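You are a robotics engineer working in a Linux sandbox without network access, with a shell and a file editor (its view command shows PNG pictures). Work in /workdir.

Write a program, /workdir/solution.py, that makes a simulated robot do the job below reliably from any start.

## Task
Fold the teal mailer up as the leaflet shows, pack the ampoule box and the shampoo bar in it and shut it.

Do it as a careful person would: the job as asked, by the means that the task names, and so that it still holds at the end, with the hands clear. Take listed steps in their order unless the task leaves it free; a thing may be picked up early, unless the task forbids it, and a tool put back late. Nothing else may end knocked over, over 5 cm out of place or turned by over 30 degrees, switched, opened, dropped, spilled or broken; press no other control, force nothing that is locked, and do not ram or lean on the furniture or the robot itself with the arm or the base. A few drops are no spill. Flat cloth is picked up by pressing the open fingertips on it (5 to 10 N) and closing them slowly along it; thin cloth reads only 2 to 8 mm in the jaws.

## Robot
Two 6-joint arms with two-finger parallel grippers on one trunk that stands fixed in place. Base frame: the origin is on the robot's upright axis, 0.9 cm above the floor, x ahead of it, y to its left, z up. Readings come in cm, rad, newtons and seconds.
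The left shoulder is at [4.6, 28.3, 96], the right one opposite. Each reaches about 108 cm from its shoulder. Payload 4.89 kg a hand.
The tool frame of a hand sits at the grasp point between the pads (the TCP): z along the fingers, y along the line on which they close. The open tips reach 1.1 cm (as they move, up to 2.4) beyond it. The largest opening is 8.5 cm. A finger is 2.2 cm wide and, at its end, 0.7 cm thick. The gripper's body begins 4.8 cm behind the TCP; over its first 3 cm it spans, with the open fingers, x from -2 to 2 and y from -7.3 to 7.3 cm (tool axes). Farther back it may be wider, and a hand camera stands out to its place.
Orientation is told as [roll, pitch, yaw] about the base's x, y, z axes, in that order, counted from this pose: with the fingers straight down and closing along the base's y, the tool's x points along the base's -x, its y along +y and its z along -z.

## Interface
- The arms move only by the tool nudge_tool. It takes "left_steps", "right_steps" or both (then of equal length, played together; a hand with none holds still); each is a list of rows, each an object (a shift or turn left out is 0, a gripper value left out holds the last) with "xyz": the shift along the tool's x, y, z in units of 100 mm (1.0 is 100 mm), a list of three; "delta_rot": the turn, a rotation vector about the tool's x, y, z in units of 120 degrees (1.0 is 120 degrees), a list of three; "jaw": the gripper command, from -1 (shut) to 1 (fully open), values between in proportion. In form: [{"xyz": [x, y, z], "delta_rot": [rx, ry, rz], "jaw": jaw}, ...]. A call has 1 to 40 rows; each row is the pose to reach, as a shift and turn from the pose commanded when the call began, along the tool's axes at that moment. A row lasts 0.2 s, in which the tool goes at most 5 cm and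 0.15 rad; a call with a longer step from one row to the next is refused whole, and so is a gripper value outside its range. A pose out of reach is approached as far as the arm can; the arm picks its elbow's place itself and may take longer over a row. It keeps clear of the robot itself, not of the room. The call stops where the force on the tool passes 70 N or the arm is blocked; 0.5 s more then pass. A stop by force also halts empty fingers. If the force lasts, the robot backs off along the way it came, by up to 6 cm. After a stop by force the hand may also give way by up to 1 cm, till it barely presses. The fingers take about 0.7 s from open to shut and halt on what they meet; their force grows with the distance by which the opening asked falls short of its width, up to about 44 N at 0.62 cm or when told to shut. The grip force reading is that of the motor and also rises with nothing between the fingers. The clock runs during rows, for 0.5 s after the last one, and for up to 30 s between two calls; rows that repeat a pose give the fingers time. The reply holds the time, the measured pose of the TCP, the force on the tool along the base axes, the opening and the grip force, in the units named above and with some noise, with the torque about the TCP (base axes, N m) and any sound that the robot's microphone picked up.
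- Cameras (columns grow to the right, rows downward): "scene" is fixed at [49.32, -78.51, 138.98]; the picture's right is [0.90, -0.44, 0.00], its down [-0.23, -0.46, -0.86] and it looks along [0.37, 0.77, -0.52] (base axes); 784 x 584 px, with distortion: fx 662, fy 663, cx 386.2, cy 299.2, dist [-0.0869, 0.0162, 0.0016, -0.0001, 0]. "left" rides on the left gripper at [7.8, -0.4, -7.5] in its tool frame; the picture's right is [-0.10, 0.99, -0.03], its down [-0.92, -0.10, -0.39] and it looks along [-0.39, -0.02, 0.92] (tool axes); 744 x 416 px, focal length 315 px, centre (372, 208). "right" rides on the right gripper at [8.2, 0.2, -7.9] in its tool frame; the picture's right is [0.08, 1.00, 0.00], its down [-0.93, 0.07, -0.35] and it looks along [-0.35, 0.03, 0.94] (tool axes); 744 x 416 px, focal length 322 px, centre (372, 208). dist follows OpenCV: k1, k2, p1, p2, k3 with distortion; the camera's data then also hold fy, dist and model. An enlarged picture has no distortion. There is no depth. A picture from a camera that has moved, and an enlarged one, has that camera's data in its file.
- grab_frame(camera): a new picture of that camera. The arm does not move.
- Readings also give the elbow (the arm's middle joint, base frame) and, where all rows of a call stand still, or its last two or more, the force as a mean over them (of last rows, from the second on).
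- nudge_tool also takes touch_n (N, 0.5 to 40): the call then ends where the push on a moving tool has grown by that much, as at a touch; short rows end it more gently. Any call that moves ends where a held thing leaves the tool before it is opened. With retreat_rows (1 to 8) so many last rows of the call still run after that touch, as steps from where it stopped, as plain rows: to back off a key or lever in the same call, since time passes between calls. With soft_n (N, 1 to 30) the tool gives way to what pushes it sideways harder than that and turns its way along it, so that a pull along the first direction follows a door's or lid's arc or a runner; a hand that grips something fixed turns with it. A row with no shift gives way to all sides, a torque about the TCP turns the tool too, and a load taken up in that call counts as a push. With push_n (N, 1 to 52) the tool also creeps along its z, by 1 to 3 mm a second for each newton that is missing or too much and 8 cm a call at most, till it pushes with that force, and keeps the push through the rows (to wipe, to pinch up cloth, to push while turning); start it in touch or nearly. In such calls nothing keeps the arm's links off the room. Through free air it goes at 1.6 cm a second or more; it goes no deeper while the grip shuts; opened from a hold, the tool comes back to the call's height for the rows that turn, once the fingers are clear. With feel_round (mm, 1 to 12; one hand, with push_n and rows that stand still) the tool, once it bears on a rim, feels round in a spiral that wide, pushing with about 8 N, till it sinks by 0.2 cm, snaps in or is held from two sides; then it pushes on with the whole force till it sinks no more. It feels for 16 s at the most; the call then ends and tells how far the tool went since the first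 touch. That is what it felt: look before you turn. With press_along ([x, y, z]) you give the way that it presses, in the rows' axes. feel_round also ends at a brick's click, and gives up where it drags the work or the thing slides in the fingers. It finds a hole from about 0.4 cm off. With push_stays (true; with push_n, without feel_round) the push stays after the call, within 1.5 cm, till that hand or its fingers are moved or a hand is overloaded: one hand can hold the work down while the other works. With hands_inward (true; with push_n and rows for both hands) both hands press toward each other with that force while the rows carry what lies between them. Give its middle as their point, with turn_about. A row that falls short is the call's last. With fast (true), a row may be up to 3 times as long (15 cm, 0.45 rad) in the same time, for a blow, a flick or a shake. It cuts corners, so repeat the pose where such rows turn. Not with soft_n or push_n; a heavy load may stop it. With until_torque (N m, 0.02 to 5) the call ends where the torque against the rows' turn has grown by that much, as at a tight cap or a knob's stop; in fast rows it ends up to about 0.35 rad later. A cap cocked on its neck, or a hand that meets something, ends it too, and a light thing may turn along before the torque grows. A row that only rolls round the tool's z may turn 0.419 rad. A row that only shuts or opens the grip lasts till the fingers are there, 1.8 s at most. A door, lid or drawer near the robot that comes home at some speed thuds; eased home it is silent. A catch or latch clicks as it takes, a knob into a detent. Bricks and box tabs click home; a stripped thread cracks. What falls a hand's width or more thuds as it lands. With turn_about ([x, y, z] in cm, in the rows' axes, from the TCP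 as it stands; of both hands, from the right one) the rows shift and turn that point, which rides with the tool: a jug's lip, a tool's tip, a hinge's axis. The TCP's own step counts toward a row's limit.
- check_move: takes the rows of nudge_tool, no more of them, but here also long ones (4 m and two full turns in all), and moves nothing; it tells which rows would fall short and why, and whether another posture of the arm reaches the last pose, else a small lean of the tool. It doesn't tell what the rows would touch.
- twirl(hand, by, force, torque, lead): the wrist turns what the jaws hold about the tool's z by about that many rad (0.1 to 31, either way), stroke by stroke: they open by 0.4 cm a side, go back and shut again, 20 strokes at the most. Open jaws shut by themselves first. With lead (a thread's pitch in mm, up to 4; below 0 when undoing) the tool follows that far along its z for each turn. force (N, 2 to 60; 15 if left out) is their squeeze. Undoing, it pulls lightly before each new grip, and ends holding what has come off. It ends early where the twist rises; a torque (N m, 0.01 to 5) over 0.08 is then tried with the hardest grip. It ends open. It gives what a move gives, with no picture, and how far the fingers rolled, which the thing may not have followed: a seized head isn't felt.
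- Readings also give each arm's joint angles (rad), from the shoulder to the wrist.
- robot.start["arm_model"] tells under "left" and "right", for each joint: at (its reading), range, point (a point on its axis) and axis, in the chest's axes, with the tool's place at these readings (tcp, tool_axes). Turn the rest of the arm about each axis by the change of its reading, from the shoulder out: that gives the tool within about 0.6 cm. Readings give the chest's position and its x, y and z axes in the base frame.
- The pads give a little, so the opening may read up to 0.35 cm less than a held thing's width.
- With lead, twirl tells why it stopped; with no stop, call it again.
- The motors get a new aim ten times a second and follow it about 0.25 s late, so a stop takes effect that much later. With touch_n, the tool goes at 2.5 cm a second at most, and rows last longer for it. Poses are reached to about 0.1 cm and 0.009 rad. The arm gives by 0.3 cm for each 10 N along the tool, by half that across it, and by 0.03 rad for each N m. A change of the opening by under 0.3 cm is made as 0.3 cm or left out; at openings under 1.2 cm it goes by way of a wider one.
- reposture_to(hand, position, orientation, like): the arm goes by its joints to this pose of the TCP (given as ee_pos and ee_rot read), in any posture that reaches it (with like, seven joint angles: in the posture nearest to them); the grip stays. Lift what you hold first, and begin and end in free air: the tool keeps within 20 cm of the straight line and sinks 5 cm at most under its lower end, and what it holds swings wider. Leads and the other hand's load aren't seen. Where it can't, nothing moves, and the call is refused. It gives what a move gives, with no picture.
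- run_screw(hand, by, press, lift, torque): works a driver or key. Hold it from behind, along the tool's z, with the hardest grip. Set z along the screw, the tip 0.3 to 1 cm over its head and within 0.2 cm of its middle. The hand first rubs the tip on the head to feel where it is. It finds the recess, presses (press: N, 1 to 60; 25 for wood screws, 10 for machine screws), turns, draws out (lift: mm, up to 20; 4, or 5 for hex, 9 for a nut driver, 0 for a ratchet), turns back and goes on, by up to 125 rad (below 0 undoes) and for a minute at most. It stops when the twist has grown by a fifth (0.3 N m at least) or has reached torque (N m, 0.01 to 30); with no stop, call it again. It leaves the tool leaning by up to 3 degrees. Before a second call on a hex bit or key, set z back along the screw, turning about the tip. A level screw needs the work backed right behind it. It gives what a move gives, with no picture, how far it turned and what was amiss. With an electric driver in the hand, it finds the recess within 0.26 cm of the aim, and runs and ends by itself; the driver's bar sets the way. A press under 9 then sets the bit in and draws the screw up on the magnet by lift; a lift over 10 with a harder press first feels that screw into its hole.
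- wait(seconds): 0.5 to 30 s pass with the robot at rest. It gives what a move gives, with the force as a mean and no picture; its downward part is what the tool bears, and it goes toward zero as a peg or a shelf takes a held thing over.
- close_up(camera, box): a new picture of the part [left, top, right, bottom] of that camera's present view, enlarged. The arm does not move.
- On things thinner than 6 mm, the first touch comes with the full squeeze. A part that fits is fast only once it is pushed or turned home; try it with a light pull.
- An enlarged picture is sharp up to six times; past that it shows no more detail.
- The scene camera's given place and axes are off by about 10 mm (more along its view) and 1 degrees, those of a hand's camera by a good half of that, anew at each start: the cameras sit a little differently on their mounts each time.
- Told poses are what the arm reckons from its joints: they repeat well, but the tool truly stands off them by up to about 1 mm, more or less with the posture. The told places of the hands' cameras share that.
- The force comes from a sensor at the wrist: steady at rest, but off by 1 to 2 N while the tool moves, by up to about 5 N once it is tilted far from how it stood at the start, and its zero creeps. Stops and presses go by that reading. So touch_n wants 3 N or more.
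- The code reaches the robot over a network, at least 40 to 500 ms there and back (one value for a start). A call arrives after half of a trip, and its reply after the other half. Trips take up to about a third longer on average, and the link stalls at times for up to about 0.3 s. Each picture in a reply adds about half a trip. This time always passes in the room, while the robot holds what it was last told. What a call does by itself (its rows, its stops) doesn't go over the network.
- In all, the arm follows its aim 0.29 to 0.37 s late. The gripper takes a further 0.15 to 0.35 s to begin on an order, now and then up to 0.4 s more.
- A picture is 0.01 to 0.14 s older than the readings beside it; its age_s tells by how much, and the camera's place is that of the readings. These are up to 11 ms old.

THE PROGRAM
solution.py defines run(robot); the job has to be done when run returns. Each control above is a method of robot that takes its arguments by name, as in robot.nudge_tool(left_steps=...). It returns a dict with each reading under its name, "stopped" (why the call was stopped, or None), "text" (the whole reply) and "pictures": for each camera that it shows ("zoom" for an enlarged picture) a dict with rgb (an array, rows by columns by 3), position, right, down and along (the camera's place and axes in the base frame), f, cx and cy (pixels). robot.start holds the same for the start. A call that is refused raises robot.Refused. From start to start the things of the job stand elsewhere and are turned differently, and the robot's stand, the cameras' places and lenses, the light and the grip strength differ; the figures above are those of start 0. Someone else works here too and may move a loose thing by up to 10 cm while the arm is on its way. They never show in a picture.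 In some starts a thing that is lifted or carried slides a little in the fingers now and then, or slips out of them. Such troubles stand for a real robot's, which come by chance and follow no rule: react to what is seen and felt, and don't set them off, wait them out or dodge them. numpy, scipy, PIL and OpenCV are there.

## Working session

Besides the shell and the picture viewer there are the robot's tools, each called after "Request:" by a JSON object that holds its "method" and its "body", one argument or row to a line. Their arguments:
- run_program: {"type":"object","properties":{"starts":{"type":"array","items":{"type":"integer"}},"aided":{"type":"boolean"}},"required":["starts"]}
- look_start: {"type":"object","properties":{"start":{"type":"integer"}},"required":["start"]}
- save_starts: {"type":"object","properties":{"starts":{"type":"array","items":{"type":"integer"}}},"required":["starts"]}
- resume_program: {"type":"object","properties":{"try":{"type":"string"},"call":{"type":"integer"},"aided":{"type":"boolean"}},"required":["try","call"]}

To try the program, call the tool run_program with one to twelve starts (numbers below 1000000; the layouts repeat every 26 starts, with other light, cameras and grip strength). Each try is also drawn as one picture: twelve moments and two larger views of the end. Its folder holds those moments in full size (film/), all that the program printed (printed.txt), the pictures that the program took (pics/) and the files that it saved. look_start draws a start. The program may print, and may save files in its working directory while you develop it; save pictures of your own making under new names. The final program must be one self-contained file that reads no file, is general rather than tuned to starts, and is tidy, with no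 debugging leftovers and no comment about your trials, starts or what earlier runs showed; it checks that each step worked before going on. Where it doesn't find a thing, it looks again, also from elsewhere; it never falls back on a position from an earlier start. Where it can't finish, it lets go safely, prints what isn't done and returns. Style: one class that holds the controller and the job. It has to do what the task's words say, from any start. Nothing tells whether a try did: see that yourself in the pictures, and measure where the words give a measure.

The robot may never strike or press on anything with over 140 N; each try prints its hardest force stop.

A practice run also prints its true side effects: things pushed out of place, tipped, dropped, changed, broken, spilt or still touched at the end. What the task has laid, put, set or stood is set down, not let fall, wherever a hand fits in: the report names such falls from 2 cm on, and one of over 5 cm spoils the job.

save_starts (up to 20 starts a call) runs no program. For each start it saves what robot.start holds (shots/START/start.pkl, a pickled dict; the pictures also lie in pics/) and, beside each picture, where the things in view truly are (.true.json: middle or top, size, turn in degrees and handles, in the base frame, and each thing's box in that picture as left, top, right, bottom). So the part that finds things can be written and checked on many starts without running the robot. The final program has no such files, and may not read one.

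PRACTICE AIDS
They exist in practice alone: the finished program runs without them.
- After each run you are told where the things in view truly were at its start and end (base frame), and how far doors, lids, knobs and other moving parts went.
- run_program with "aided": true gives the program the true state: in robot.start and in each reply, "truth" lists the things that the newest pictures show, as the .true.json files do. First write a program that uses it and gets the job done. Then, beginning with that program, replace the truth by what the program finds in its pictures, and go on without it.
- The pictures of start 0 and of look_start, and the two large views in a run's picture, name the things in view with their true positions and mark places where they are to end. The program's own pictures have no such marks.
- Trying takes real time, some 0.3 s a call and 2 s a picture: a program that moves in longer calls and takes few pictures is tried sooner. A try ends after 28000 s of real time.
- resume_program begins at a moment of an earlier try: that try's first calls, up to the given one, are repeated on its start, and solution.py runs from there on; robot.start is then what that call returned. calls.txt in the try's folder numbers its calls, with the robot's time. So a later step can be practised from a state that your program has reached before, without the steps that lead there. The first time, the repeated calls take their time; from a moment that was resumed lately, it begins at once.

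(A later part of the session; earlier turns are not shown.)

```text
truly, at the start (base frame, cm): teal mailer middle [76.1, 18.6, 77.2], turned -105.0 degrees; ampoule box middle [86.3, -22.1, 78.9], turned 158.0 degrees; teal mailer inside top [76.5, 18.5, 77.3], turned -105.0 degrees; shampoo bar middle [75.9, -15.5, 78.9], turned 173.0 degrees; teal mailer left front ear middle [70.3, 32.2, 77.2], turned to 0.6 degrees (shut 90.0, open 0.0); teal mailer front wall middle [67.2, 21.0, 77.2], turned to -0.0 degrees (shut 90.0, open 0.0); teal mailer left outer wall middle [79.5, 31.4, 77.2], turned to 0.0 degrees (shut 90.0, open 0.0); teal mailer left wall top middle [80.6, 35.3, 77.2], turned to 0.2 degrees (shut 90.0, open 0.0); teal mailer left inner wall middle [81.6, 39.2, 77.2], turned to 0.1 degrees (shut 90.0, open 0.0); teal mailer right front ear middle [64.2, 9.8, 77.2], turned to -0.0 degrees (shut 90.0, open 0.0); teal mailer right inner wall middle [70.5, -2.0, 77.2], turned to -0.0 degrees (shut 90.0, open 0.0); kit board middle [75.0, -20.7, 77.4], turned -132.0 degrees; teal mailer left back ear middle [87.9, 27.4, 77.2], turned to 0.4 degrees (shut 90.0, open 0.0); teal mailer right wall top middle [71.5, 1.8, 77.2], turned to -0.1 degrees (shut 90.0, open 0.0); teal mailer back wall middle [85.0, 16.2, 77.2], turned to -0.0 degrees (shut 90.0, open 0.0); teal mailer right outer wall middle [72.6, 5.8, 77.2], turned to 0.1 degrees (shut 90.0, open 0.0)
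truly, at the end (base frame, cm): teal mailer middle [71.9, 15.6, 77.2], turned -96.0 degrees; ampoule box middle [71.9, 15.4, 78.4], turned -96.0 degrees; teal mailer inside top [72.3, 15.5, 77.3], turned -96.0 degrees; shampoo bar middle [71.9, 15.5, 80.6], turned -95.0 degrees; teal mailer left wall top middle [72.9, 24.7, 84.6], turned to 93.5 degrees (shut 90.0, open 0.0); teal mailer right wall top middle [70.9, 6.4, 84.6], turned to 93.8 degrees (shut 90.0, open 0.0); teal mailer left outer wall middle [72.9, 25.0, 80.9], turned to 89.7 degrees (shut 90.0, open 0.0); teal mailer left front ear middle [69.8, 25.0, 80.8], turned to 89.5 degrees (shut 90.0, open 0.0); teal mailer right outer wall middle [70.8, 6.1, 80.9], turned to 89.7 degrees (shut 90.0, open 0.0); teal mailer right front ear middle [67.8, 6.8, 80.8], turned to 89.6 degrees (shut 90.0, open 0.0); teal mailer left inner wall middle [72.8, 24.3, 80.9], turned to 86.0 degrees (shut 90.0, open 0.0); teal mailer left lid wing middle [72.9, 23.6, 81.6], turned to 95.5 degrees (shut 90.0, open 0.0); teal mailer right inner wall middle [70.9, 6.8, 80.9], turned to 85.6 degrees (shut 90.0, open 0.0); teal mailer right lid wing middle [71.2, 7.4, 81.6], turned to 93.3 degrees (shut 90.0, open 0.0); kit board middle [75.0, -20.7, 77.4], turned -132.0 degrees; teal mailer lid middle [71.9, 15.6, 84.4], turned to 91.4 degrees (shut 90.0, open 0.0)
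truly, parts that move: teal mailer left front ear turns from 90 (shut) to 0 (open) degrees: 0.6 at the start, -25.5 to 157.6 on the way, 89.5 at the end; teal mailer front wall turns from 90 (shut) to 0 (open) degrees: -0 at the start, -0 to 145.9 on the way, 89.3 at the end; teal mailer left outer wall turns from 90 (shut) to 0 (open) degrees: 0 at the start, -0.1 to 90.4 on the way, 89.7 at the end; teal mailer left wall top turns from 90 (shut) to 0 (open) degrees: 0.2 at the start, 0.1 to 99.2 on the way, 93.5 at the end; teal mailer left inner wall turns from 90 (shut) to 0 (open) degrees: 0.1 at the start, 0.1 to 108.3 on the way, 86 at the end; teal mailer right front ear turns from 90 (shut) to 0 (open) degrees: -0 at the start, -25.5 to 156.6 on the way, 89.6 at the end; teal mailer right inner wall turns from 90 (shut) to 0 (open) degrees: -0 at the start, -0.1 to 107.8 on the way, 85.6 at the end; teal mailer left back ear turns from 90 (shut) to 0 (open) degrees: 0.4 at the start, -18.6 to 156.6 on the way, 89.5 at the end
The mailer is folded, packed and shut.

start 74: the program ran to its end; ended at 1149 s after 610 calls; force stops 0; side effects: none; picture: runs/064_start74/film.png
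truly, at the start (base frame, cm): teal mailer middle [72.7, 38.3, 77.9], turned -76.0 degrees; ampoule box middle [90.5, 3.7, 79.5], turned 13.0 degrees; teal mailer inside top [73.1, 38.4, 78.1], turned -76.0 degrees; shampoo bar middle [72.5, 7.4, 79.6], turned 32.0 degrees; teal mailer left front ear middle [60.8, 47.4, 77.9], turned to -0.0 degrees (shut 90.0, open 0.0); teal mailer left wall top middle [68.7, 54.6, 77.9], turned to 0.0 degrees (shut 90.0, open 0.0); teal mailer left inner wall middle [67.8, 58.3, 77.9], turned to 0.0 degrees (shut 90.0, open 0.0); teal mailer left outer wall middle [69.6, 50.8, 77.9], turned to -0.0 degrees (shut 90.0, open 0.0); teal mailer front wall middle [63.5, 36.0, 77.9], turned to 0.0 degrees (shut 90.0, open 0.0); kit board middle [82.4, 5.4, 78.2], turned -64.0 degrees; teal mailer right front ear middle [66.4, 24.7, 77.9], turned to -0.0 degrees (shut 90.0, open 0.0); teal mailer left back ear middle [79.0, 51.8, 77.9], turned to 0.0 degrees (shut 90.0, open 0.0); teal mailer right inner wall middle [77.6, 18.3, 77.9], turned to 0.0 degrees (shut 90.0, open 0.0); teal mailer right wall top middle [76.7, 22.0, 77.9], turned to 0.0 degrees (shut 90.0, open 0.0); teal mailer right outer wall middle [75.7, 25.7, 77.9], turned to -0.0 degrees (shut 90.0, open 0.0); teal mailer back wall middle [81.9, 40.5, 77.9], turned to -0.0 degrees (shut 90.0, open 0.0)
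truly, at the end (base frame, cm): teal mailer middle [68.2, 23.4, 77.9], turned -83.0 degrees; ampoule box middle [68.3, 23.2, 79.0], turned 97.0 degrees; teal mailer inside top [68.7, 23.5, 78.1], turned -83.0 degrees; shampoo bar middle [68.4, 23.2, 81.0], turned 97.0 degrees; teal mailer left wall top middle [67.2, 32.4, 85.0], turned to 93.6 degrees (shut 90.0, open 0.0); teal mailer right wall top middle [69.3, 14.4, 85.0], turned to 93.7 degrees (shut 90.0, open 0.0); teal mailer left outer wall middle [67.2, 32.7, 81.5], turned to 89.6 degrees (shut 90.0, open 0.0); teal mailer right outer wall middle [69.3, 14.1, 81.5], turned to 89.6 degrees (shut 90.0, open 0.0); teal mailer left front ear middle [63.9, 32.0, 81.4], turned to 89.5 degrees (shut 90.0, open 0.0); teal mailer left lid wing middle [67.5, 31.5, 82.1], turned to 91.0 degrees (shut 90.0, open 0.0); teal mailer right lid wing middle [69.3, 15.2, 82.1], turned to 90.0 degrees (shut 90.0, open 0.0); teal mailer left inner wall middle [67.2, 32.0, 81.5], turned to 85.8 degrees (shut 90.0, open 0.0); teal mailer right inner wall middle [69.2, 14.8, 81.5], turned to 85.7 degrees (shut 90.0, open 0.0); kit board middle [82.4, 5.4, 78.2], turned -64.0 degrees; teal mailer lid middle [68.3, 23.4, 84.8], turned to 91.1 degrees (shut 90.0, open 0.0); teal mailer front wall middle [62.3, 22.7, 81.4], turned to 89.3 degrees (shut 90.0, open 0.0)
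truly, parts that move: teal mailer left front ear turns from 90 (shut) to 0 (open) degrees: -0 at the start, -26.5 to 155.8 on the way, 89.5 at the end; teal mailer left wall top turns from 90 (shut) to 0 (open) degrees: 0 at the start, 0 to 99.1 on the way, 93.6 at the end; teal mailer left inner wall turns from 90 (shut) to 0 (open) degrees: 0 at the start, 0 to 110.8 on the way, 85.8 at the end; teal mailer left outer wall turns from 90 (shut) to 0 (open) degrees: -0 at the start, -0.1 to 90.4 on the way, 89.6 at the end; teal mailer front wall turns from 90 (shut) to 0 (open) degrees: 0 at the start, 0 to 146.1 on the way, 89.3 at the end; teal mailer right front ear turns from 90 (shut) to 0 (open) degrees: -0 at the start, -26.5 to 157 on the way, 89.5 at the end; teal mailer left back ear turns from 90 (shut) to 0 (open) degrees: 0 at the start, -18.8 to 157.5 on the way, 89.5 at the end; teal mailer right inner wall turns from 90 (shut) to 0 (open) degrees: 0 at the start, 0 to 111.7 on the way, 85.7 at the end
The mailer is folded, packed and shut.

start 75: the program ran to its end; ended at 1091 s after 592 calls; force stops 0; side effects: none; picture: runs/064_start75/film.png
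truly, at the start (base frame, cm): teal mailer middle [71.1, 29.8, 79.0], turned -89.0 degrees; ampoule box middle [85.9, 4.7, 80.5], turned -147.0 degrees; teal mailer inside top [71.5, 29.8, 79.1], turned -89.0 degrees; shampoo bar middle [73.8, -8.4, 80.6], turned 109.0 degrees; teal mailer left outer wall middle [70.8, 42.7, 79.0], turned to -0.0 degrees (shut 90.0, open 0.0); teal mailer left wall top middle [70.7, 46.3, 79.0], turned to 0.0 degrees (shut 90.0, open 0.0); teal mailer left front ear middle [61.8, 41.4, 79.0], turned to -0.0 degrees (shut 90.0, open 0.0); teal mailer left inner wall middle [70.6, 49.9, 79.0], turned to 0.0 degrees (shut 90.0, open 0.0); teal mailer left back ear middle [79.8, 41.8, 79.0], turned to 0.0 degrees (shut 90.0, open 0.0); teal mailer front wall middle [62.0, 29.6, 79.0], turned to 0.0 degrees (shut 90.0, open 0.0); teal mailer back wall middle [80.3, 30.0, 79.0], turned to -0.0 degrees (shut 90.0, open 0.0); teal mailer left lid wing middle [89.0, 41.1, 79.0], turned to 0.0 degrees (shut 90.0, open 0.0); teal mailer lid middle [89.3, 30.2, 79.0], turned to -0.0 degrees (shut 90.0, open 0.0); teal mailer right front ear middle [62.4, 17.8, 79.0], turned to -0.0 degrees (shut 90.0, open 0.0); teal mailer right outer wall middle [71.4, 16.9, 79.0], turned to -0.0 degrees (shut 90.0, open 0.0); teal mailer right back ear middle [80.4, 18.2, 79.0], turned to 0.0 degrees (shut 90.0, open 0.0)
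truly, at the end (base frame, cm): teal mailer middle [66.0, 22.1, 79.0], turned -87.0 degrees; ampoule box middle [66.1, 21.9, 80.1], turned -87.0 degrees; teal mailer inside top [66.5, 22.1, 79.1], turned -87.0 degrees; shampoo bar middle [66.2, 22.0, 82.0], turned -87.0 degrees; teal mailer left wall top middle [65.5, 31.3, 85.5], turned to 93.6 degrees (shut 90.0, open 0.0); teal mailer right wall top middle [66.5, 12.8, 85.5], turned to 93.6 degrees (shut 90.0, open 0.0); teal mailer left outer wall middle [65.5, 31.6, 82.3], turned to 89.6 degrees (shut 90.0, open 0.0); teal mailer right outer wall middle [66.5, 12.5, 82.3], turned to 89.6 degrees (shut 90.0, open 0.0); teal mailer left front ear middle [62.2, 31.1, 82.2], turned to 89.5 degrees (shut 90.0, open 0.0); teal mailer left lid wing middle [65.8, 30.5, 82.9], turned to 89.1 degrees (shut 90.0, open 0.0); teal mailer right lid wing middle [66.6, 13.6, 82.9], turned to 89.1 degrees (shut 90.0, open 0.0); teal mailer left inner wall middle [65.6, 30.9, 82.3], turned to 85.8 degrees (shut 90.0, open 0.0); teal mailer right inner wall middle [66.4, 13.2, 82.3], turned to 85.8 degrees (shut 90.0, open 0.0); kit board middle [78.6, -3.1, 79.2], turned -74.0 degrees; teal mailer lid middle [66.0, 22.1, 85.3], turned to 91.1 degrees (shut 90.0, open 0.0); teal mailer front wall middle [60.1, 21.8, 82.2], turned to 89.2 degrees (shut 90.0, open 0.0)
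truly, parts that move: teal mailer left outer wall turns from 90 (shut) to 0 (open) degrees: -0 at the start, -0.1 to 90.4 on the way, 89.6 at the end; teal mailer left wall top turns from 90 (shut) to 0 (open) degrees: 0 at the start, 0 to 99.2 on the way, 93.6 at the end; teal mailer left front ear turns from 90 (shut) to 0 (open) degrees: -0 at the start, -26.3 to 156.2 on the way, 89.5 at the end; teal mailer left inner wall turns from 90 (shut) to 0 (open) degrees: 0 at the start, 0 to 109.6 on the way, 85.8 at the end; teal mailer left back ear turns from 90 (shut) to 0 (open) degrees: 0 at the start, -18.4 to 156.8 on the way, 89.5 at the end; teal mailer front wall turns from 90 (shut) to 0 (open) degrees: 0 at the start, 0 to 145.9 on the way, 89.2 at the end; teal mailer back wall turns from 90 (shut) to 0 (open) degrees: -0 at the start, -0 to 145.1 on the way, 91.1 at the end; teal mailer left lid wing turns from 90 (shut) to 0 (open) degrees: 0 at the start, 0 to 154 on the way, 89.1 at the end
Trying to pack the ampoule box: the right hand was stopped on its way
The mailer is folded, packed and shut.

start 76: the program ran to its end; ended at 1241 s after 562 calls; force stops 0; side effects: none; picture: runs/064_start76/film.png
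truly, at the start (base frame, cm): teal mailer middle [74.4, 23.7, 78.4], turned -85.0 degrees; ampoule box middle [84.7, -16.7, 80.0], turned 127.0 degrees; teal mailer inside top [74.8, 23.7, 78.5], turned -85.0 degrees; shampoo bar middle [69.4, -7.2, 80.0], turned 71.0 degrees; teal mailer left front ear middle [64.3, 34.3, 78.4], turned to -0.0 degrees (shut 90.0, open 0.0); teal mailer left inner wall middle [72.5, 44.2, 78.4], turned to 0.0 degrees (shut 90.0, open 0.0); teal mailer left wall top middle [72.8, 40.4, 78.4], turned to 0.0 degrees (shut 90.0, open 0.0); teal mailer left outer wall middle [73.2, 36.5, 78.4], turned to -0.0 degrees (shut 90.0, open 0.0); teal mailer front wall middle [65.3, 22.8, 78.4], turned to 0.0 degrees (shut 90.0, open 0.0); teal mailer left back ear middle [82.3, 36.0, 78.4], turned to 0.0 degrees (shut 90.0, open 0.0); teal mailer back wall middle [83.6, 24.6, 78.4], turned to -0.0 degrees (shut 90.0, open 0.0); teal mailer left lid wing middle [91.5, 36.2, 78.4], turned to 0.0 degrees (shut 90.0, open 0.0); kit board middle [78.7, -13.5, 78.6], turned -70.0 degrees; teal mailer right front ear middle [66.5, 11.4, 78.4], turned to -0.0 degrees (shut 90.0, open 0.0); teal mailer right outer wall middle [75.6, 10.9, 78.4], turned to -0.0 degrees (shut 90.0, open 0.0); teal mailer lid middle [92.6, 25.4, 78.4], turned to -0.0 degrees (shut 90.0, open 0.0)
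truly, at the end (base frame, cm): teal mailer middle [71.8, 15.8, 78.4], turned -92.0 degrees; ampoule box middle [71.8, 15.6, 79.5], turned -92.0 degrees; teal mailer inside top [72.2, 15.8, 78.5], turned -92.0 degrees; shampoo bar middle [72.0, 15.9, 81.7], turned -92.0 degrees; teal mailer left wall top middle [72.1, 24.8, 85.5], turned to 93.6 degrees (shut 90.0, open 0.0); teal mailer right wall top middle [71.4, 6.8, 85.5], turned to 92.6 degrees (shut 90.0, open 0.0); teal mailer left outer wall middle [72.2, 25.2, 82.0], turned to 89.6 degrees (shut 90.0, open 0.0); teal mailer left front ear middle [69.0, 24.9, 81.8], turned to 89.5 degrees (shut 90.0, open 0.0); teal mailer right outer wall middle [71.4, 6.5, 82.0], turned to 89.6 degrees (shut 90.0, open 0.0); teal mailer left lid wing middle [72.3, 23.9, 82.6], turned to 92.3 degrees (shut 90.0, open 0.0); teal mailer left inner wall middle [72.1, 24.4, 81.9], turned to 85.8 degrees (shut 90.0, open 0.0); teal mailer right lid wing middle [71.6, 7.7, 82.6], turned to 90.2 degrees (shut 90.0, open 0.0); teal mailer right inner wall middle [71.5, 7.2, 82.0], turned to 86.8 degrees (shut 90.0, open 0.0); kit board middle [78.7, -13.5, 78.6], turned -70.0 degrees; teal mailer lid middle [71.8, 15.8, 85.3], turned to 91.2 degrees (shut 90.0, open 0.0); teal mailer front wall middle [66.1, 16.0, 81.9], turned to 89.3 degrees (shut 90.0, open 0.0)
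truly, parts that move: teal mailer left front ear turns from 90 (shut) to 0 (open) degrees: -0 at the start, -25.2 to 154.6 on the way, 89.5 at the end; teal mailer left inner wall turns from 90 (shut) to 0 (open) degrees: 0 at the start, 0 to 112.2 on the way, 85.8 at the end; teal mailer left wall top turns from 90 (shut) to 0 (open) degrees: 0 at the start, 0 to 99.2 on the way, 93.6 at the end; teal mailer left outer wall turns from 90 (shut) to 0 (open) degrees: -0 at the start, -0.1 to 90.4 on the way, 89.6 at the end; teal mailer front wall turns from 90 (shut) to 0 (open) degrees: 0 at the start, 0 to 145.6 on the way, 89.3 at the end; teal mailer left back ear turns from 90 (shut) to 0 (open) degrees: 0 at the start, -19.1 to 158 on the way, 89.5 at the end; teal mailer back wall turns from 90 (shut) to 0 (open) degrees: -0 at the start, -0 to 145.5 on the way, 91.1 at the end; teal mailer left lid wing turns from 90 (shut) to 0 (open) degrees: 0 at the start, 0 to 158.8 on the way, 92.3 at the end
The mailer is folded, packed and shut.

start 77: the program ran to its end; ended at 1245 s after 645 calls; force stops 0; side effects: none; picture: runs/064_start77/film.png
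truly, at the start (base frame, cm): teal mailer middle [77.8, 43.6, 78.9], turned -66.0 degrees; ampoule box middle [93.5, 13.4, 80.6], turned -73.0 degrees; teal mailer inside top [78.2, 43.8, 79.1], turned -66.0 degrees; shampoo bar middle [81.5, 4.3, 80.7], turned 148.0 degrees; teal mailer left front ear middle [64.7, 51.1, 78.9], turned to -0.0 degrees (shut 90.0, open 0.0); teal mailer front wall middle [69.5, 40.0, 78.9], turned to 0.0 degrees (shut 90.0, open 0.0); teal mailer left outer wall middle [72.5, 55.6, 78.9], turned to -0.0 degrees (shut 90.0, open 0.0); teal mailer left wall top middle [71.1, 58.8, 78.9], turned to 0.0 degrees (shut 90.0, open 0.0); teal mailer left inner wall middle [69.7, 62.0, 78.9], turned to 0.0 degrees (shut 90.0, open 0.0); teal mailer right front ear middle [74.6, 28.9, 78.9], turned to -0.0 degrees (shut 90.0, open 0.0)
truly, at the end (base frame, cm): teal mailer middle [75.6, 32.3, 78.9], turned -102.0 degrees; ampoule box middle [75.8, 32.4, 80.1], turned 78.0 degrees; teal mailer inside top [76.1, 32.3, 79.1], turned -102.0 degrees; shampoo bar middle [75.7, 32.5, 82.4], turned 79.0 degrees; teal mailer left wall top middle [77.6, 41.8, 85.2], turned to 91.4 degrees (shut 90.0, open 0.0); teal mailer right wall top middle [73.7, 22.9, 85.2], turned to 93.4 degrees (shut 90.0, open 0.0); teal mailer left outer wall middle [77.6, 42.1, 82.1], turned to 89.6 degrees (shut 90.0, open 0.0); teal mailer right outer wall middle [73.7, 22.6, 82.1], turned to 89.6 degrees (shut 90.0, open 0.0); teal mailer right front ear middle [70.5, 23.6, 82.0], turned to 89.8 degrees (shut 90.0, open 0.0); teal mailer left front ear middle [74.3, 42.4, 82.0], turned to 89.5 degrees (shut 90.0, open 0.0); teal mailer left lid wing middle [77.6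, 41.0, 82.7], turned to 89.1 degrees (shut 90.0, open 0.0); teal mailer left inner wall middle [77.5, 41.4, 82.1], turned to 87.9 degrees (shut 90.0, open 0.0); teal mailer right lid wing middle [74.0, 23.7, 82.7], turned to 89.1 degrees (shut 90.0, open 0.0); teal mailer right inner wall middle [73.8, 23.3, 82.1], turned to 86.0 degrees (shut 90.0, open 0.0); kit board middle [85.0, 9.7, 79.1], turned -60.0 degrees; teal mailer lid middle [75.7, 32.3, 85.0], turned to 91.0 degrees (shut 90.0, open 0.0)
truly, parts that move: teal mailer left front ear turns from 90 (shut) to 0 (open) degrees: -0 at the start, -23.1 to 156.6 on the way, 89.5 at the end; teal mailer front wall turns from 90 (shut) to 0 (open) degrees: 0 at the start, 0 to 144.7 on the way, 89.2 at the end; teal mailer left outer wall turns from 90 (shut) to 0 (open) degrees: -0 at the start, -0.1 to 90.5 on the way, 89.6 at the end; teal mailer left wall top turns from 90 (shut) to 0 (open) degrees: 0 at the start, 0 to 98.9 on the way, 91.4 at the end; teal mailer left inner wall turns from 90 (shut) to 0 (open) degrees: 0 at the start, 0 to 104.9 on the way, 87.9 at the end; teal mailer right front ear turns from 90 (shut) to 0 (open) degrees: -0 at the start, -23.1 to 157.6 on the way, 89.8 at the end; teal mailer back wall turns from 90 (shut) to 0 (open) degrees: -0 at the start, -0.1 to 145 on the way, 91.2 at the end; teal mailer right back ear turns from 90 (shut) to 0 (open) degrees: 0 at the start, -8.5 to 157.5 on the way, 89.8 at the end
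Trying to pack the shampoo bar: the left hand was stopped on its way
The mailer is folded, packed and shut.
```

```bash
cd /workdir; for d in runs/064_*; do echo "## $d"; grep -E "NOT YET|TROUBLE|NOTE" $d/log.txt | grep -v "click" | cut -c1-190 | head -10; done | head -c 6000
```

```text
## runs/064_start68
## runs/064_start69
476 #97 == NOT YET fold and lock the right side wall L[-6,0,33]o0.0 | e(-0.01,-0.01,0.02,-0.1)
## runs/064_start70
855 #146 == TROUBLE fold the lid's right wing: the mailer doesn't stay where it was seen approach<pinch<carry<arrange<prepare<fold_wing  | e(-0.05,-0.00,0.01,0.5)
904 #168 == TROUBLE fold the lid's right wing: the mailer doesn't stay where it was seen approach<pinch<carry<arrange<prepare<fold_wing  | e(-0.04,-0.00,0.01,0.5)
1011 #202 == TROUBLE fold the lid's right wing: the mailer doesn't stay where it was seen approach<bear_on<prepare<fold_wing  | e(0.11,-0.02,0.01,-0.1)
1107 #233 == TROUBLE fold the lid's right wing: the mailer doesn't stay where it was seen approach<bear_on<prepare<fold_wing  | e(0.12,0.00,0.01,-0.2)
1204 #264 == TROUBLE fold the lid's right wing: the mailer doesn't stay where it was seen approach<bear_on<prepare<fold_wing  | e(0.12,0.02,0.01,-0.2)
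1300 #295 == TROUBLE fold the lid's right wing: the mailer doesn't stay where it was seen approach<bear_on<prepare<fold_wing  | e(0.12,0.01,0.01,-0.2)
1397 #326 == TROUBLE fold the lid's right wing: the mailer doesn't stay where it was seen approach<bear_on<prepare<fold_wing  | e(0.13,0.01,0.01,-0.2)
1495 #357 == TROUBLE fold the lid's right wing: the mailer doesn't stay where it was seen approach<bear_on<prepare<fold_wing  | e(0.13,0.01,0.01,-0.2)
## runs/064_start71
## runs/064_start72
790 #137 == TROUBLE pack the ampoule box: it lies out of reach grips<fetch<pack  | e(0.09,-0.03,0.07,0.1)
805 #147 == TROUBLE pack the ampoule box: it lies out of reach grips<fetch<pack  | e(0.02,-0.09,0.07,0.5)
820 #157 == TROUBLE pack the ampoule box: it lies out of reach grips<fetch<pack  | e(0.02,-0.09,0.07,0.5)
835 #167 == TROUBLE pack the ampoule box: it lies out of reach grips<fetch<pack  | e(0.02,-0.07,0.07,0.5)
850 #177 == TROUBLE pack the ampoule box: it lies out of reach grips<fetch<pack  | e(0.02,-0.09,0.07,0.5)
864 #187 == TROUBLE pack the ampoule box: it lies out of reach grips<fetch<pack  | e(0.02,-0.07,0.07,0.5)
879 #197 == TROUBLE pack the ampoule box: it lies out of reach grips<fetch<pack  | e(0.02,-0.08,0.07,0.5)
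894 #207 == TROUBLE pack the ampoule box: it lies out of reach grips<fetch<pack  | e(0.01,-0.08,0.07,0.4)
## runs/064_start73
## runs/064_start74
493 #103 == NOT YET fold and lock the right side wall L[-5,0,35]o0.0 | e(-0.04,-0.14,0.03,-0.1)
## runs/064_start75
  NOTE 903.4 ['stopped in row 3 (right hand): the held thing left the tool; the commanded pose is now the measured one']
903 #170 == TROUBLE pack the ampoule box: the right hand was stopped on its way move<pick_up<fetch<pack  | e(0.07,-0.13,0.00,0.3)
## runs/064_start76
549 #100 == NOT YET fold and lock the right side wall L[-8,1,36]o0.0 | e(0.09,-0.10,0.04,0.2)
## runs/064_start77
  NOTE 1079.0 ['stopped in row 5 (left hand): the held thing left the tool; the commanded pose is now the measured one']
1079 #207 == TROUBLE pack the shampoo bar: the left hand was stopped on its way move<pick_up<fetch<pack  | e(-0.07,0.08,0.06,0.1)
```

```bash
cd /workdir && ls && wc -l src/* && cat src/f_sides.py
```

```text
build.py
dry.py
ed.py
hm
kin.py
lg
lg2
lib0.py
lk.py
log.txt
mont.py
offl.py
old
pics
pk.py
runs
shots
sm
solution.py
src
start0
t2.py
t3.py
t4.py
t5.py
t_b.py
t_cl.py
t_creep.py
t_find.py
t_ik.py
t_item.py
t_look.py
t_map.py
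t_route.py
t_same.py
t_st.py
t_wedge.py
tools.py
view
x1.py
x2.py
zm
   326 src/a_geom.py
   332 src/b_vision.py
   249 src/c_motion.py
   247 src/d_sight.py
    74 src/dev.py
   284 src/e_walls.py
    92 src/f_sides.py
   118 src/g_lid.py
   245 src/h_pack.py
    65 src/i_run.py
  2032 total

    # ------------------------------------------------------------ the side walls

    def strip_edge(self, side):
        length, _, height = self.size
        return np.array([-0.4, side * (length / 2 + 2 * height + 0.44), 0])

    def roll_pose(self, side, outer, top, inner, inside, outside):
        """The pose and opening that put the finger tips on the inner and the outer wall, so far from their rim."""
        length, _, height = self.size
        folds = strip_folds(side, outer, top, inner)
        rim = length / 2 + height
        on_inner = apply(self.panel(("inner", side), folds), (-0.5, side * (rim + 0.68 + inside), -CARD / 2))
        on_outer = apply(self.panel(("outer", side), folds), (-0.5, side * (rim - outside), -CARD / 2))
        chord = on_outer - on_inner
        opening = np.linalg.norm(chord)
        axes = turn(X, -side * min(50, np.degrees(np.arctan2(-chord[2], side * chord[1])))) @ tool_axes(0.1 * X - Z, -X)
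        return tip_pose(on_inner + side * axes[:, 1] * opening / 2, axes, opening), opening

    def seat_pose(self, side, gap, rise=0.0, lean=0.0):
        """The fingers astride the double wall, pitched so that the palm's edge is just over its rim."""
        length, _, height = self.size
        tip = np.array([2.0, side * (length / 2 + CARD / 2 - gap / 2), max(height - 4.6, 2.4) + rise])
        return tip_pose(tip, turn(X, -side * lean) @ tool_axes(0.53 * X - Z, -X))

    def raise_side(self, side, force):
        """Lift a side strip by its edge and push its outer wall up against the ears."""
        inner, edge = ("inner", side), self.strip_edge(side)
        stages = [(0, 59, 1.2, 5), (1, 54, 2.0, 30), (13, 48, 2.4, 35), (35, 48, 2.4, 30), (60, 47, 2.5, 22),
                  (92, 45, 2.6, 15)]
        path = [self.flank_pose(inner, edge, strip_folds(side, outer, 0.35 * roll, 0.65 * roll), overlap, lean)
                for outer, roll, overlap, lean in between(stages, 3)]
        if apply(self.panel(inner), edge)[2] < 2:
            self.lift_edge(side, inner, edge, self.size[2], force, 58)
        else:
            path[:3] = [self.flank_pose(inner, edge, {}, overlap, 35) for overlap in (1.2, 1.5, 1.8)]
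            self.travel(side, self.base @ pose(2 * side * Y) @ path[0], opening=0.0)
        self.work(side, *path, step=1.2, rest=10)
        self.note("raised")
        self.work(side, *path[:8:-1], pose(3 * side * Y + Z) @ path[8])
        self.look(side, strip_folds(side, 48, 15, 10))

    def roll_side(self, side):
        """Roll the inner wall over the ears, between the open finger tips."""
        stages = [(25, 15, 10, 4.0, 2.0), (50, 30, 20, 3.8, 2.0), (75, 50, 25, 3.6, 2.0), (91, 62, 28, 3.2, 2.2),
                  (91, 80, 40, 3.0, 2.8), (90, 85, 65, 4.6, 4.4)]
        curled = (self.folds["top", side] + self.folds["inner", side]) / 2 - 5
        for number, stage in enumerate(np.maximum(between(stages, 2), (0, curled, curled, 0, 0))):
            goal, opening = self.roll_pose(side, *stage)
            if number == 0:
                self.travel(side, self.base @ goal, opening=opening)
            else:
                self.work(side, goal, opening=opening, step=0.8, rest=1)
        self.note("rolled")

    def seat_side(self, side):
        """Pinch the double wall together and press its rim with the palm; True if the tabs click."""
        self.clicks = 0
        stages = (3.2, 0, -2), (2.2, 0, 0), (1.3, 0.1, 5), (0, 0.2, 9), (0, 0.3, 12), (0, 0.2, 5), (0, 0, 0)
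        for opening, rise, lean in stages:
            goal = self.seat_pose(side, max(self.opening(side) - 0.5, opening, 0.95), rise, lean)
            self.work(side, goal, opening=opening, step=0.5, swing=3, rest=4)
        self.note("pinched %.2f" % self.opening(side))
        for opening, force in ((0.0, 48), (1.05, 44), (2.0, 44)) if 0.6 < self.opening(side) < 1.5 else ():
            self.grip(side, opening)
            self.press(side, 8, 2)
            self.press(side, force, 3)
            self.note("seated %s %s" % (self.clicks, apply(np.linalg.inv(self.base) @ self.tool(side), TIP * Z).round(2)))
        self.move(side, self.shifted(side, 0.8 * Z), step=0.4, opening=3.0 if self.clicks else 6.0, rest=3)
        self.move(side, backed(self.aim[side], 8))
        return self.clicks > 0

    def fold_side(self, side, attempt):
        """Stand a side's outer wall up, roll the inner wall over and lock its tabs in the bottom."""
        outer, seat = ("outer", side), self.seat_pose(side, 1.0)
        poses = [self.edge_pose(outer, self.strip_edge(side)), self.roll_pose(side, 25, 15, 10, 4.0, 2.0)[0],
                 self.roll_pose(side, 90, 85, 65, 4.6, 4.4)[0], seat, backed(seat, 8)]
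        self.prepare(side, poses, *self.bottom_hold(-side), inside=[(-3, side * self.size[0] / 2, 0)])
        if self.folds.get(outer, 0) < 30:
            self.raise_side(side, 13 + 2 * attempt)
        if self.folds[outer] < 30:
            return False
        self.roll_side(side)
        folds = strip_folds(side, 90, 90, 90) if self.seat_side(side) else strip_folds(side, 52, 50, 50)
        self.folds.update(folds)
        self.step_back(side)
        self.look(side, {} if self.clicks else folds)
        if self.folds[outer] > 84 - 6 * bool(self.clicks):
            self.locked.update({(name, side): 90 for name in ("outer", "top", "inner", "front ear", "back ear")})
            self.locked.update(front=88.5, back=88.5)
            self.folds.update(self.locked)
        return outer in self.locked
```

```bash
cd /workdir && cat src/h_pack.py src/i_run.py
```

```text
    # ------------------------------------------------------------ finding the goods

    def close_view(self, view, point):
        """An enlarged view of what lies within ten cm of a point."""
        whole = np.array(view.rgb.shape[1::-1])
        half = whole * min(0.5, 10 * view.focal[1] / whole[1] / abs((point - view.frame[:3, 3]) @ view.frame[:3, 2]))
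        middle = np.clip(project(view, point), half, whole - half)
        box = np.int32([middle - half, middle + half]).ravel().tolist()
        return self.view(view.camera, self.robot.close_up(camera=view.camera, box=box)["pictures"]["zoom"])

    def sightings(self, name):
        """Each thing on the bench that looks like this one, with the hands looking from ever new places."""
        colour, size = GOODS[name]
        for side, along in ((None, 0), (RIGHT, -30), (LEFT, 0), (RIGHT, -60), (LEFT, 30)):
            if side:
                self.step_back(-side)
                self.aim_camera(side, self.base[:3, 3] + self.bench[:3, :3] @ (4, along, 0), 42)
            for view in map(self.view, CAMERAS):
                for pixel in blobs((colour(view.tint) > 0) & (view.hidden == 0), 12):
                    spot = on_level(view, pixel, self.bench[2, 3] + 1.7)
                    if self.depth(spot) > -2 and min(self.span(arm, spot) for arm in HAND) < 112:
                        block = find_block(self.close_view(view, spot), colour, size, spot)
                        self.note("sight %s %s %.2f" % (view.camera, spot.round(), block.share))
                        if block.share > 0.6:
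                            yield block

    def give_way(self, side, block):
        """Take a hand out of the other one's way to a block."""
        if side * (block.place - self.base)[:3, 3] @ self.bench[:3, 1] > self.size[0] / 2:
            self.park(side)
        else:
            self.step_back(side)

    def measure(self, side, block, range_):
        """Fit a block to two views of a hand's camera, and note the coloured things that stand around it."""
        middle = block.place[:3, 3]
        across = np.cross(Z, self.homeward(side, middle))
        cells = middle + np.mgrid[-14:15, -14:15, -1:7].reshape(3, -1).T
        closes, coloured = [], True
        self.give_way(-side, block)
        for way in (-side, side):
            view = self.view_from(side, middle + 7 * way * across, range_)
            closes.append(self.close_view(view, middle))
            tint = sample(view.tint, project(view, cells))
            coloured &= np.array([brown(tint), green(tint)]).reshape(2, -1, 8) > 0
        cells = cells[(coloured & coloured[..., :2].any(axis=-1, keepdims=True)).any(axis=0).ravel()]
        block = fit_block(closes, block, np.r_[2, 2, 1, 5, 5, 15, 0.06 * block.size])
        block.neighbours = cells[block_gap(block.place, block.size * (1, 1, 9), cells) > 1.2]
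        self.note("measured", block=block)
        return block

    def find_goods(self, name):
        for block in self.sightings(name):
            side = min(HAND, key=lambda arm: self.span(arm, block.place[:3, 3]) + 6 * arm)
            near_mailer = distance(block.place, self.base) < 18
            block = self.measure(side, block, 38 if near_mailer or side == LEFT else 27)
            if block.share > 0.55:
                return block
        return None

    def shows_inside(self, name):
        """Whether a thing's colour shows in the mailer, however the thing may lie."""
        self.step_back(RIGHT)
        self.overlook(LEFT)
        view = self.view("left")
        inside = silhouette(view, self.outlines(self.base)[:1]) > 0
        return (GOODS[name][0](view.tint)[::2, ::2] > 0)[inside].sum() > 0.03 * inside.sum()

    def offset(self, block):
        return apply(np.linalg.inv(self.base), block.place[:3, 3])

    def lies_inside(self, block):
        """Whether a block is in the mailer, clear of lid, flap and wings; the first one has to bear the second."""
        length, width, height = self.size
        x, y, z = apply(np.linalg.inv(self.base), np.vstack(block_faces(block.place, block.size))).T
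        clear = (x > 0.5 - width / 2) & (x < width / 2 + 0.5) & (np.abs(y) < length / 2 - 1.1) & (z < height - 0.2)
        return bool(clear.all() and (self.packed or abs(x.mean()) < 1.2))

    # ------------------------------------------------------------ packing

    def grips(self, block, attempt):
        """For each arm that reaches a block, its most upright grip with room for the hand; the better one first."""
        size, opening = block.size, block.size[1] + 2
        tall = self.clutter[self.clutter[:, 2] > self.bench[2, 3] + LOW_THINGS + 0.5]
        tall = tall[block_gap(block.place, size * (1, 1, 9), tall) > 3]
        points = np.vstack([tall, block.neighbours, apply(self.base, self.card_points())])
        rated = []
        for side, end, roll, lean in itertools.product(HAND, (1, -1), (0, 180), range(0 if self.packed else 10, 46, 5)):
            grip = SimpleNamespace(side=side, end=end, roll=roll, lean=lean)
            goal = block.place @ grip_pose(size, grip, lean)
            if self.reaches(side, [goal, backed(goal, 6), pose(2 * Z) @ goal, pose(2 * Z) @ backed(goal, 6)], 0.7):
                room = min(self.clearance(t, opening, points) for t in (pose(0.3 * Z) @ goal, backed(goal, 3)))
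                variety = 3 * attempt * end * (-1) ** attempt
                rated.append((lean + 8 * side + roll / 30 - 40 * min(room, 1.0) + variety, grip))
        if not rated:
            raise RuntimeError("it lies out of reach")
        best = {}
        for _, grip in sorted(rated, key=lambda pair: pair[0]):
            self.note("grip %.0f %s" % (_, list(vars(grip).values()))) if grip.side not in best else 0
            best.setdefault(grip.side, grip)
        return list(best.values())

    def laying_path(self, size, grip):
        """Poses in the mailer's frame from above it until a block's low end lands, and on until the block lies flat."""
        ground = CARD / 2 + sum(self.packed.values())
        heading = 90 * grip.side * grip.end + grip.roll
        place = level_pose(0.1, 0, ground + size[2] / 2, heading)
        arc = [place @ grip_pose(size, grip, 0, pitch) for pitch in sweep(grip.lean, 0, 2)]
        over_rim = self.size[2] + 2.5 - ground
        return [pose(shift) @ arc[0] for shift in (over_rim * Z - 2.5 * X, (over_rim - 3.5) * Z - X, 1.8 * Z)] + arc

    def pick_up(self, block, grip):
        """Take a block with a light grip; False if it is no longer where it was seen."""
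        side, width = grip.side, block.size[1]
        hold = grip_pose(block.size, grip, grip.lean)
        self.give_way(-side, block)
        self.travel(side, block.place @ backed(hold, 6), opening=width + 2)
        block = fit_block([self.view(HAND[side])], block, (1, 1, 0, 0, 0, 10, 0, 0, 0))
        self.note("before", block=block)
        if block.share < 0.65:
            return False
        goal = block.place @ hold
        if not self.follow(side, [backed(goal, 4), goal], step=0.4, touch_n=6):
            raise RuntimeError("the fingers met something on their way down")
        for opening in np.arange(width + 0.3, width - 1.2, -0.32):
            self.grip(side, opening)
            if self.read(side, "grasp_force") > 10:
                break
        else:
            raise RuntimeError("it isn't between the fingers")
        self.note("gripped %.2f %.0f" % (self.opening(side), self.read(side, "grasp_force")))
        self.load = SimpleNamespace(side=side, place=np.linalg.inv(hold), size=block.size, taken_at=goal)
        self.move(side, pose(2 * Z) @ goal, pose(2 * Z) @ backed(goal, 6), step=1.0)
        return True

    def set_down(self, side, path):
        """Lower the load along a path until it or the hand rests on something, and let go."""
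        self.follow(side, [*path, pose(-0.5 * Z) @ path[-1]], step=0.12, touch_n=5)
        self.note("down", block=SimpleNamespace(place=self.tool(side) @ self.load.place, size=self.load.size, share=0))
        self.load = None
        self.move(side, pose(0.15 * Z) @ self.aim[side], opening=self.opening(side) + 0.7, rest=5)
        self.move(side, backed(self.aim[side], 7), step=1.0)

    def make_way(self, block, grip):
        """Put the mailer where this hand can lay a block in it, and out of the way of the arm as it fetches it."""
        chain, path = self.chain[grip.side], self.laying_path(block.size, grip)
        goal = block.place @ grip_pose(block.size, grip, grip.lean)
        arm = cKDTree(arm_spine(chain, arm_inverse(chain, goal)))

        def margin(card):
            return min(arm.query(card)[0].min() - 6, bar_gaps(goal, block.size[1] + 2, card).min() - 1)

        faces = block_faces(block.place, block.size)
        self.clutter = np.vstack([self.clutter, *(panel_points(face, 1.0) for face in faces)])
        return self.arrange({grip.side: [path[0], path[-1]]}, self.footprint(), margin=margin)

    def lay_in(self, block, grip):
        """Lay the load in the middle of the mailer, on whatever is in it already, and see where it has ended up."""
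        side, path = grip.side, self.laying_path(block.size, grip)
        self.approach(side, path[0])
        self.work(side, *path[:3], step=1.0)
        self.set_down(side, self.base @ np.array(path[3:]))
        self.work(side, path[0])
        self.look(side)
        block.place = self.base @ path[-1] @ np.linalg.inv(grip_pose(block.size, grip, 0))
        return self.measure(side, block, 38)

    def pass_on(self, block, grip):
        """Move a block to a free part of the bench where the other hand can take it; else make room for that."""
        side, hold = grip.side, grip_pose(block.size, grip, grip.lean)
        card = apply(self.base, self.card_points())
        points = np.vstack([self.clutter, block.neighbours, card])
        middle, heading = block.place[:3, 3], np.degrees(np.arctan2(block.place[1, 0], block.place[0, 0]))
        shifts = np.mgrid[-24:11:2, -30:31:2, -40:41:20].reshape(3, -1).T
        for x, y, angle in sorted(shifts, key=lambda shift: np.linalg.norm(shift * (1, 1, 0.1))):
            place = level_pose(middle[0] + x, middle[1] + y, self.bench[2, 3] + block.size[2] / 2, heading + angle)
            others = [place @ grip_pose(block.size, SimpleNamespace(end=end, roll=0, lean=10), 10) for end in (1, -1)]
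            if (self.depth(place[:3, 3]) > 8 and self.reaches(side, [place @ hold, pose(8 * Z) @ place @ hold], 1)
                    and block_gap(place, block.size, points).min() > 3
                    and self.clearance(pose(Z) @ place @ hold, 5.0, points) > 1
                    and any(self.reaches(-side, [t], 3) and self.clearance(pose(Z) @ t, 7.0, points) > 1.3
                            for t in others)):
                self.note("pass on %d %d %d" % (x, y, angle))
                if self.pick_up(block, grip):
                    self.travel(side, pose(3 * Z) @ place @ hold)
                    self.set_down(side, [place @ hold])
                return
        limit = (side * card[:, 1]).max() - 4
        if not self.arrange({-side: [self.rim_hold(-side)[0]]}, self.footprint(),
                            margin=lambda card: limit - (side * card[:, 1]).max()):
            raise RuntimeError("neither hand can bring it to the mailer")

    def lay_flat(self, block, grip):
        """Tip a block that stands on its side over, the way that has more room."""
        side, (_, width, height) = grip.side, block.size
        hold = grip_pose(block.size, grip, grip.lean)
        points = np.vstack([block.neighbours, apply(self.base, self.card_points())])
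        goals = [block.place @ turn_about(np.array([0, way * width / 2, -height / 2]), X, -50 * way) @ hold
                 for way in (1, -1)]
        goals = [t for t in goals if self.reaches(side, [t, backed(t, 7)], 1) and self.clearance(t, 3.0, points) > 0.5]
        if not goals:
            raise RuntimeError("it stands on its side, with no room to tip it over")
        points = self.obstacles(side)
        goal = max(goals, key=lambda t: self.clearance(backed(t, 7), 3.0, points) + min(self.depth(t[:3, 3]), 6))
        if self.pick_up(block, grip):
            self.travel(side, pose(4 * Z) @ goal)
            self.set_down(side, [goal])

    def slide_to_middle(self, block):
        """Draw a block in the mailer away from the walls, with the finger tips on its top."""
        top = self.offset(block) + block.size[2] / 2 * Z
        side, above = LEFT if top[1] > 0 else RIGHT, tip_pose(top + Z, leaning(-X, 0))
        self.prepare(side, [above, backed(above, 8)], *self.rim_hold(-side), inside=self.footprint())
        self.travel(side, self.base @ backed(above, 8), opening=0.0)
        self.work(side, above, step=1.0)
        if self.touch(side, -2 * Z):
            self.follow(side, [self.shifted(side, top * (-1, -1, 0))], step=0.2, push_n=5)
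        self.move(side, backed(self.aim[side], 9))

    def fetch(self, block, attempt):
        """Bring a block nearer to being packed; returns it as it was last seen."""
        grips = self.grips(block, attempt)
        if block.size[2] > block.size[1]:
            self.lay_flat(block, grips[0])
        elif (grip := next((grip for grip in grips if self.make_way(block, grip)), None)) is None:
            self.pass_on(block, grips[0])
        elif self.pick_up(block, grip):
            return self.lay_in(block, grip)
        return block

    def pack(self, name, attempt):
        block = self.find_goods(name)
        if block is None:
            if not self.shows_inside(name):
                raise RuntimeError(f"the {name} isn't in sight")
            self.packed[name] = GOODS[name][1][2]
            return True
        if (np.abs(self.offset(block)[1::-1]) > self.size[:2] / 2).any():
            block = self.fetch(block, attempt)
        elif not self.lies_inside(block):
            self.slide_to_middle(block)
        if block.share > 0.4 and self.lies_inside(block):
            self.packed[name] = block.size[2]
        return name in self.packed

    # ------------------------------------------------------------ the whole job

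    def steps(self):
        """The leaflet's steps in their order: what is done, the method, and its arguments."""
        walls = "back", "front"
        return [("find the flat mailer", self.survey),
                ("lift an ear as a handle", self.raise_handle),
                ("raise the front wall", self.raise_front),
                ("raise the back wall", self.raise_back),
                *[(f"turn in the {HAND[side]} {wall} ear", self.turn_ear, wall, side)
                  for side in HAND for wall in walls],
                *[(f"square the {wall} wall", self.square_wall, wall, RIGHT) for wall in walls[::-1]],
                *[(f"fold and lock the {HAND[side]} side wall", self.fold_side, side) for side in (RIGHT, LEFT)],
                *[(f"fold the lid's {HAND[side]} wing", self.fold_wing, side) for side in HAND],
                ("crease the tuck flap", self.crease_flap, LEFT),
                *[(f"pack the {name}", self.pack, name) for name in GOODS],
                ("shut the lid", self.shut_lid, LEFT)]

    def let_go(self):
        """Put back what is carried, release the card, and take both hands clear."""
        load = self.load
        with contextlib.suppress(*self.troubles):
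            if load and self.read(load.side, "grasp_force") > 6:
                self.travel(load.side, pose(2 * Z) @ load.taken_at)
                self.set_down(load.side, [load.taken_at])
        self.load = None
        for side in sorted(HAND, key=lambda side: side == self.pressing) if self.base is not None else ():
            with contextlib.suppress(*self.troubles):
                if 0.1 < self.opening(side) < 2:
                    self.grip(side, 3.0)
                self.step_back(side)

    def perform(self, what, step, *arguments):
        """Try a step until its own check says that it has worked."""
        upset = False
        for attempt in range(ATTEMPTS):
            try:
                if upset and self.base is not None:
                    self.look(LEFT)
                upset = False
                if step(*arguments, attempt % 5):
                    self.mark(what)
                    return True
                self.note("== NOT YET " + what)
            except self.troubles as trouble:
                self.note("== TROUBLE " + what, 1)
                print(f"Trying to {what}: {trouble}")
                upset = True
                self.let_go()
        return False

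    def do_job(self):
        steps = self.steps()
        while steps and self.perform(*steps[0]):
            del steps[0]
        self.let_go()
        if steps:
            print("Not done: " + "; ".join(what for what, *_ in steps))
        else:
            print("The mailer is folded, packed and shut.")


def run(robot):
    MailerJob(robot).do_job()
```

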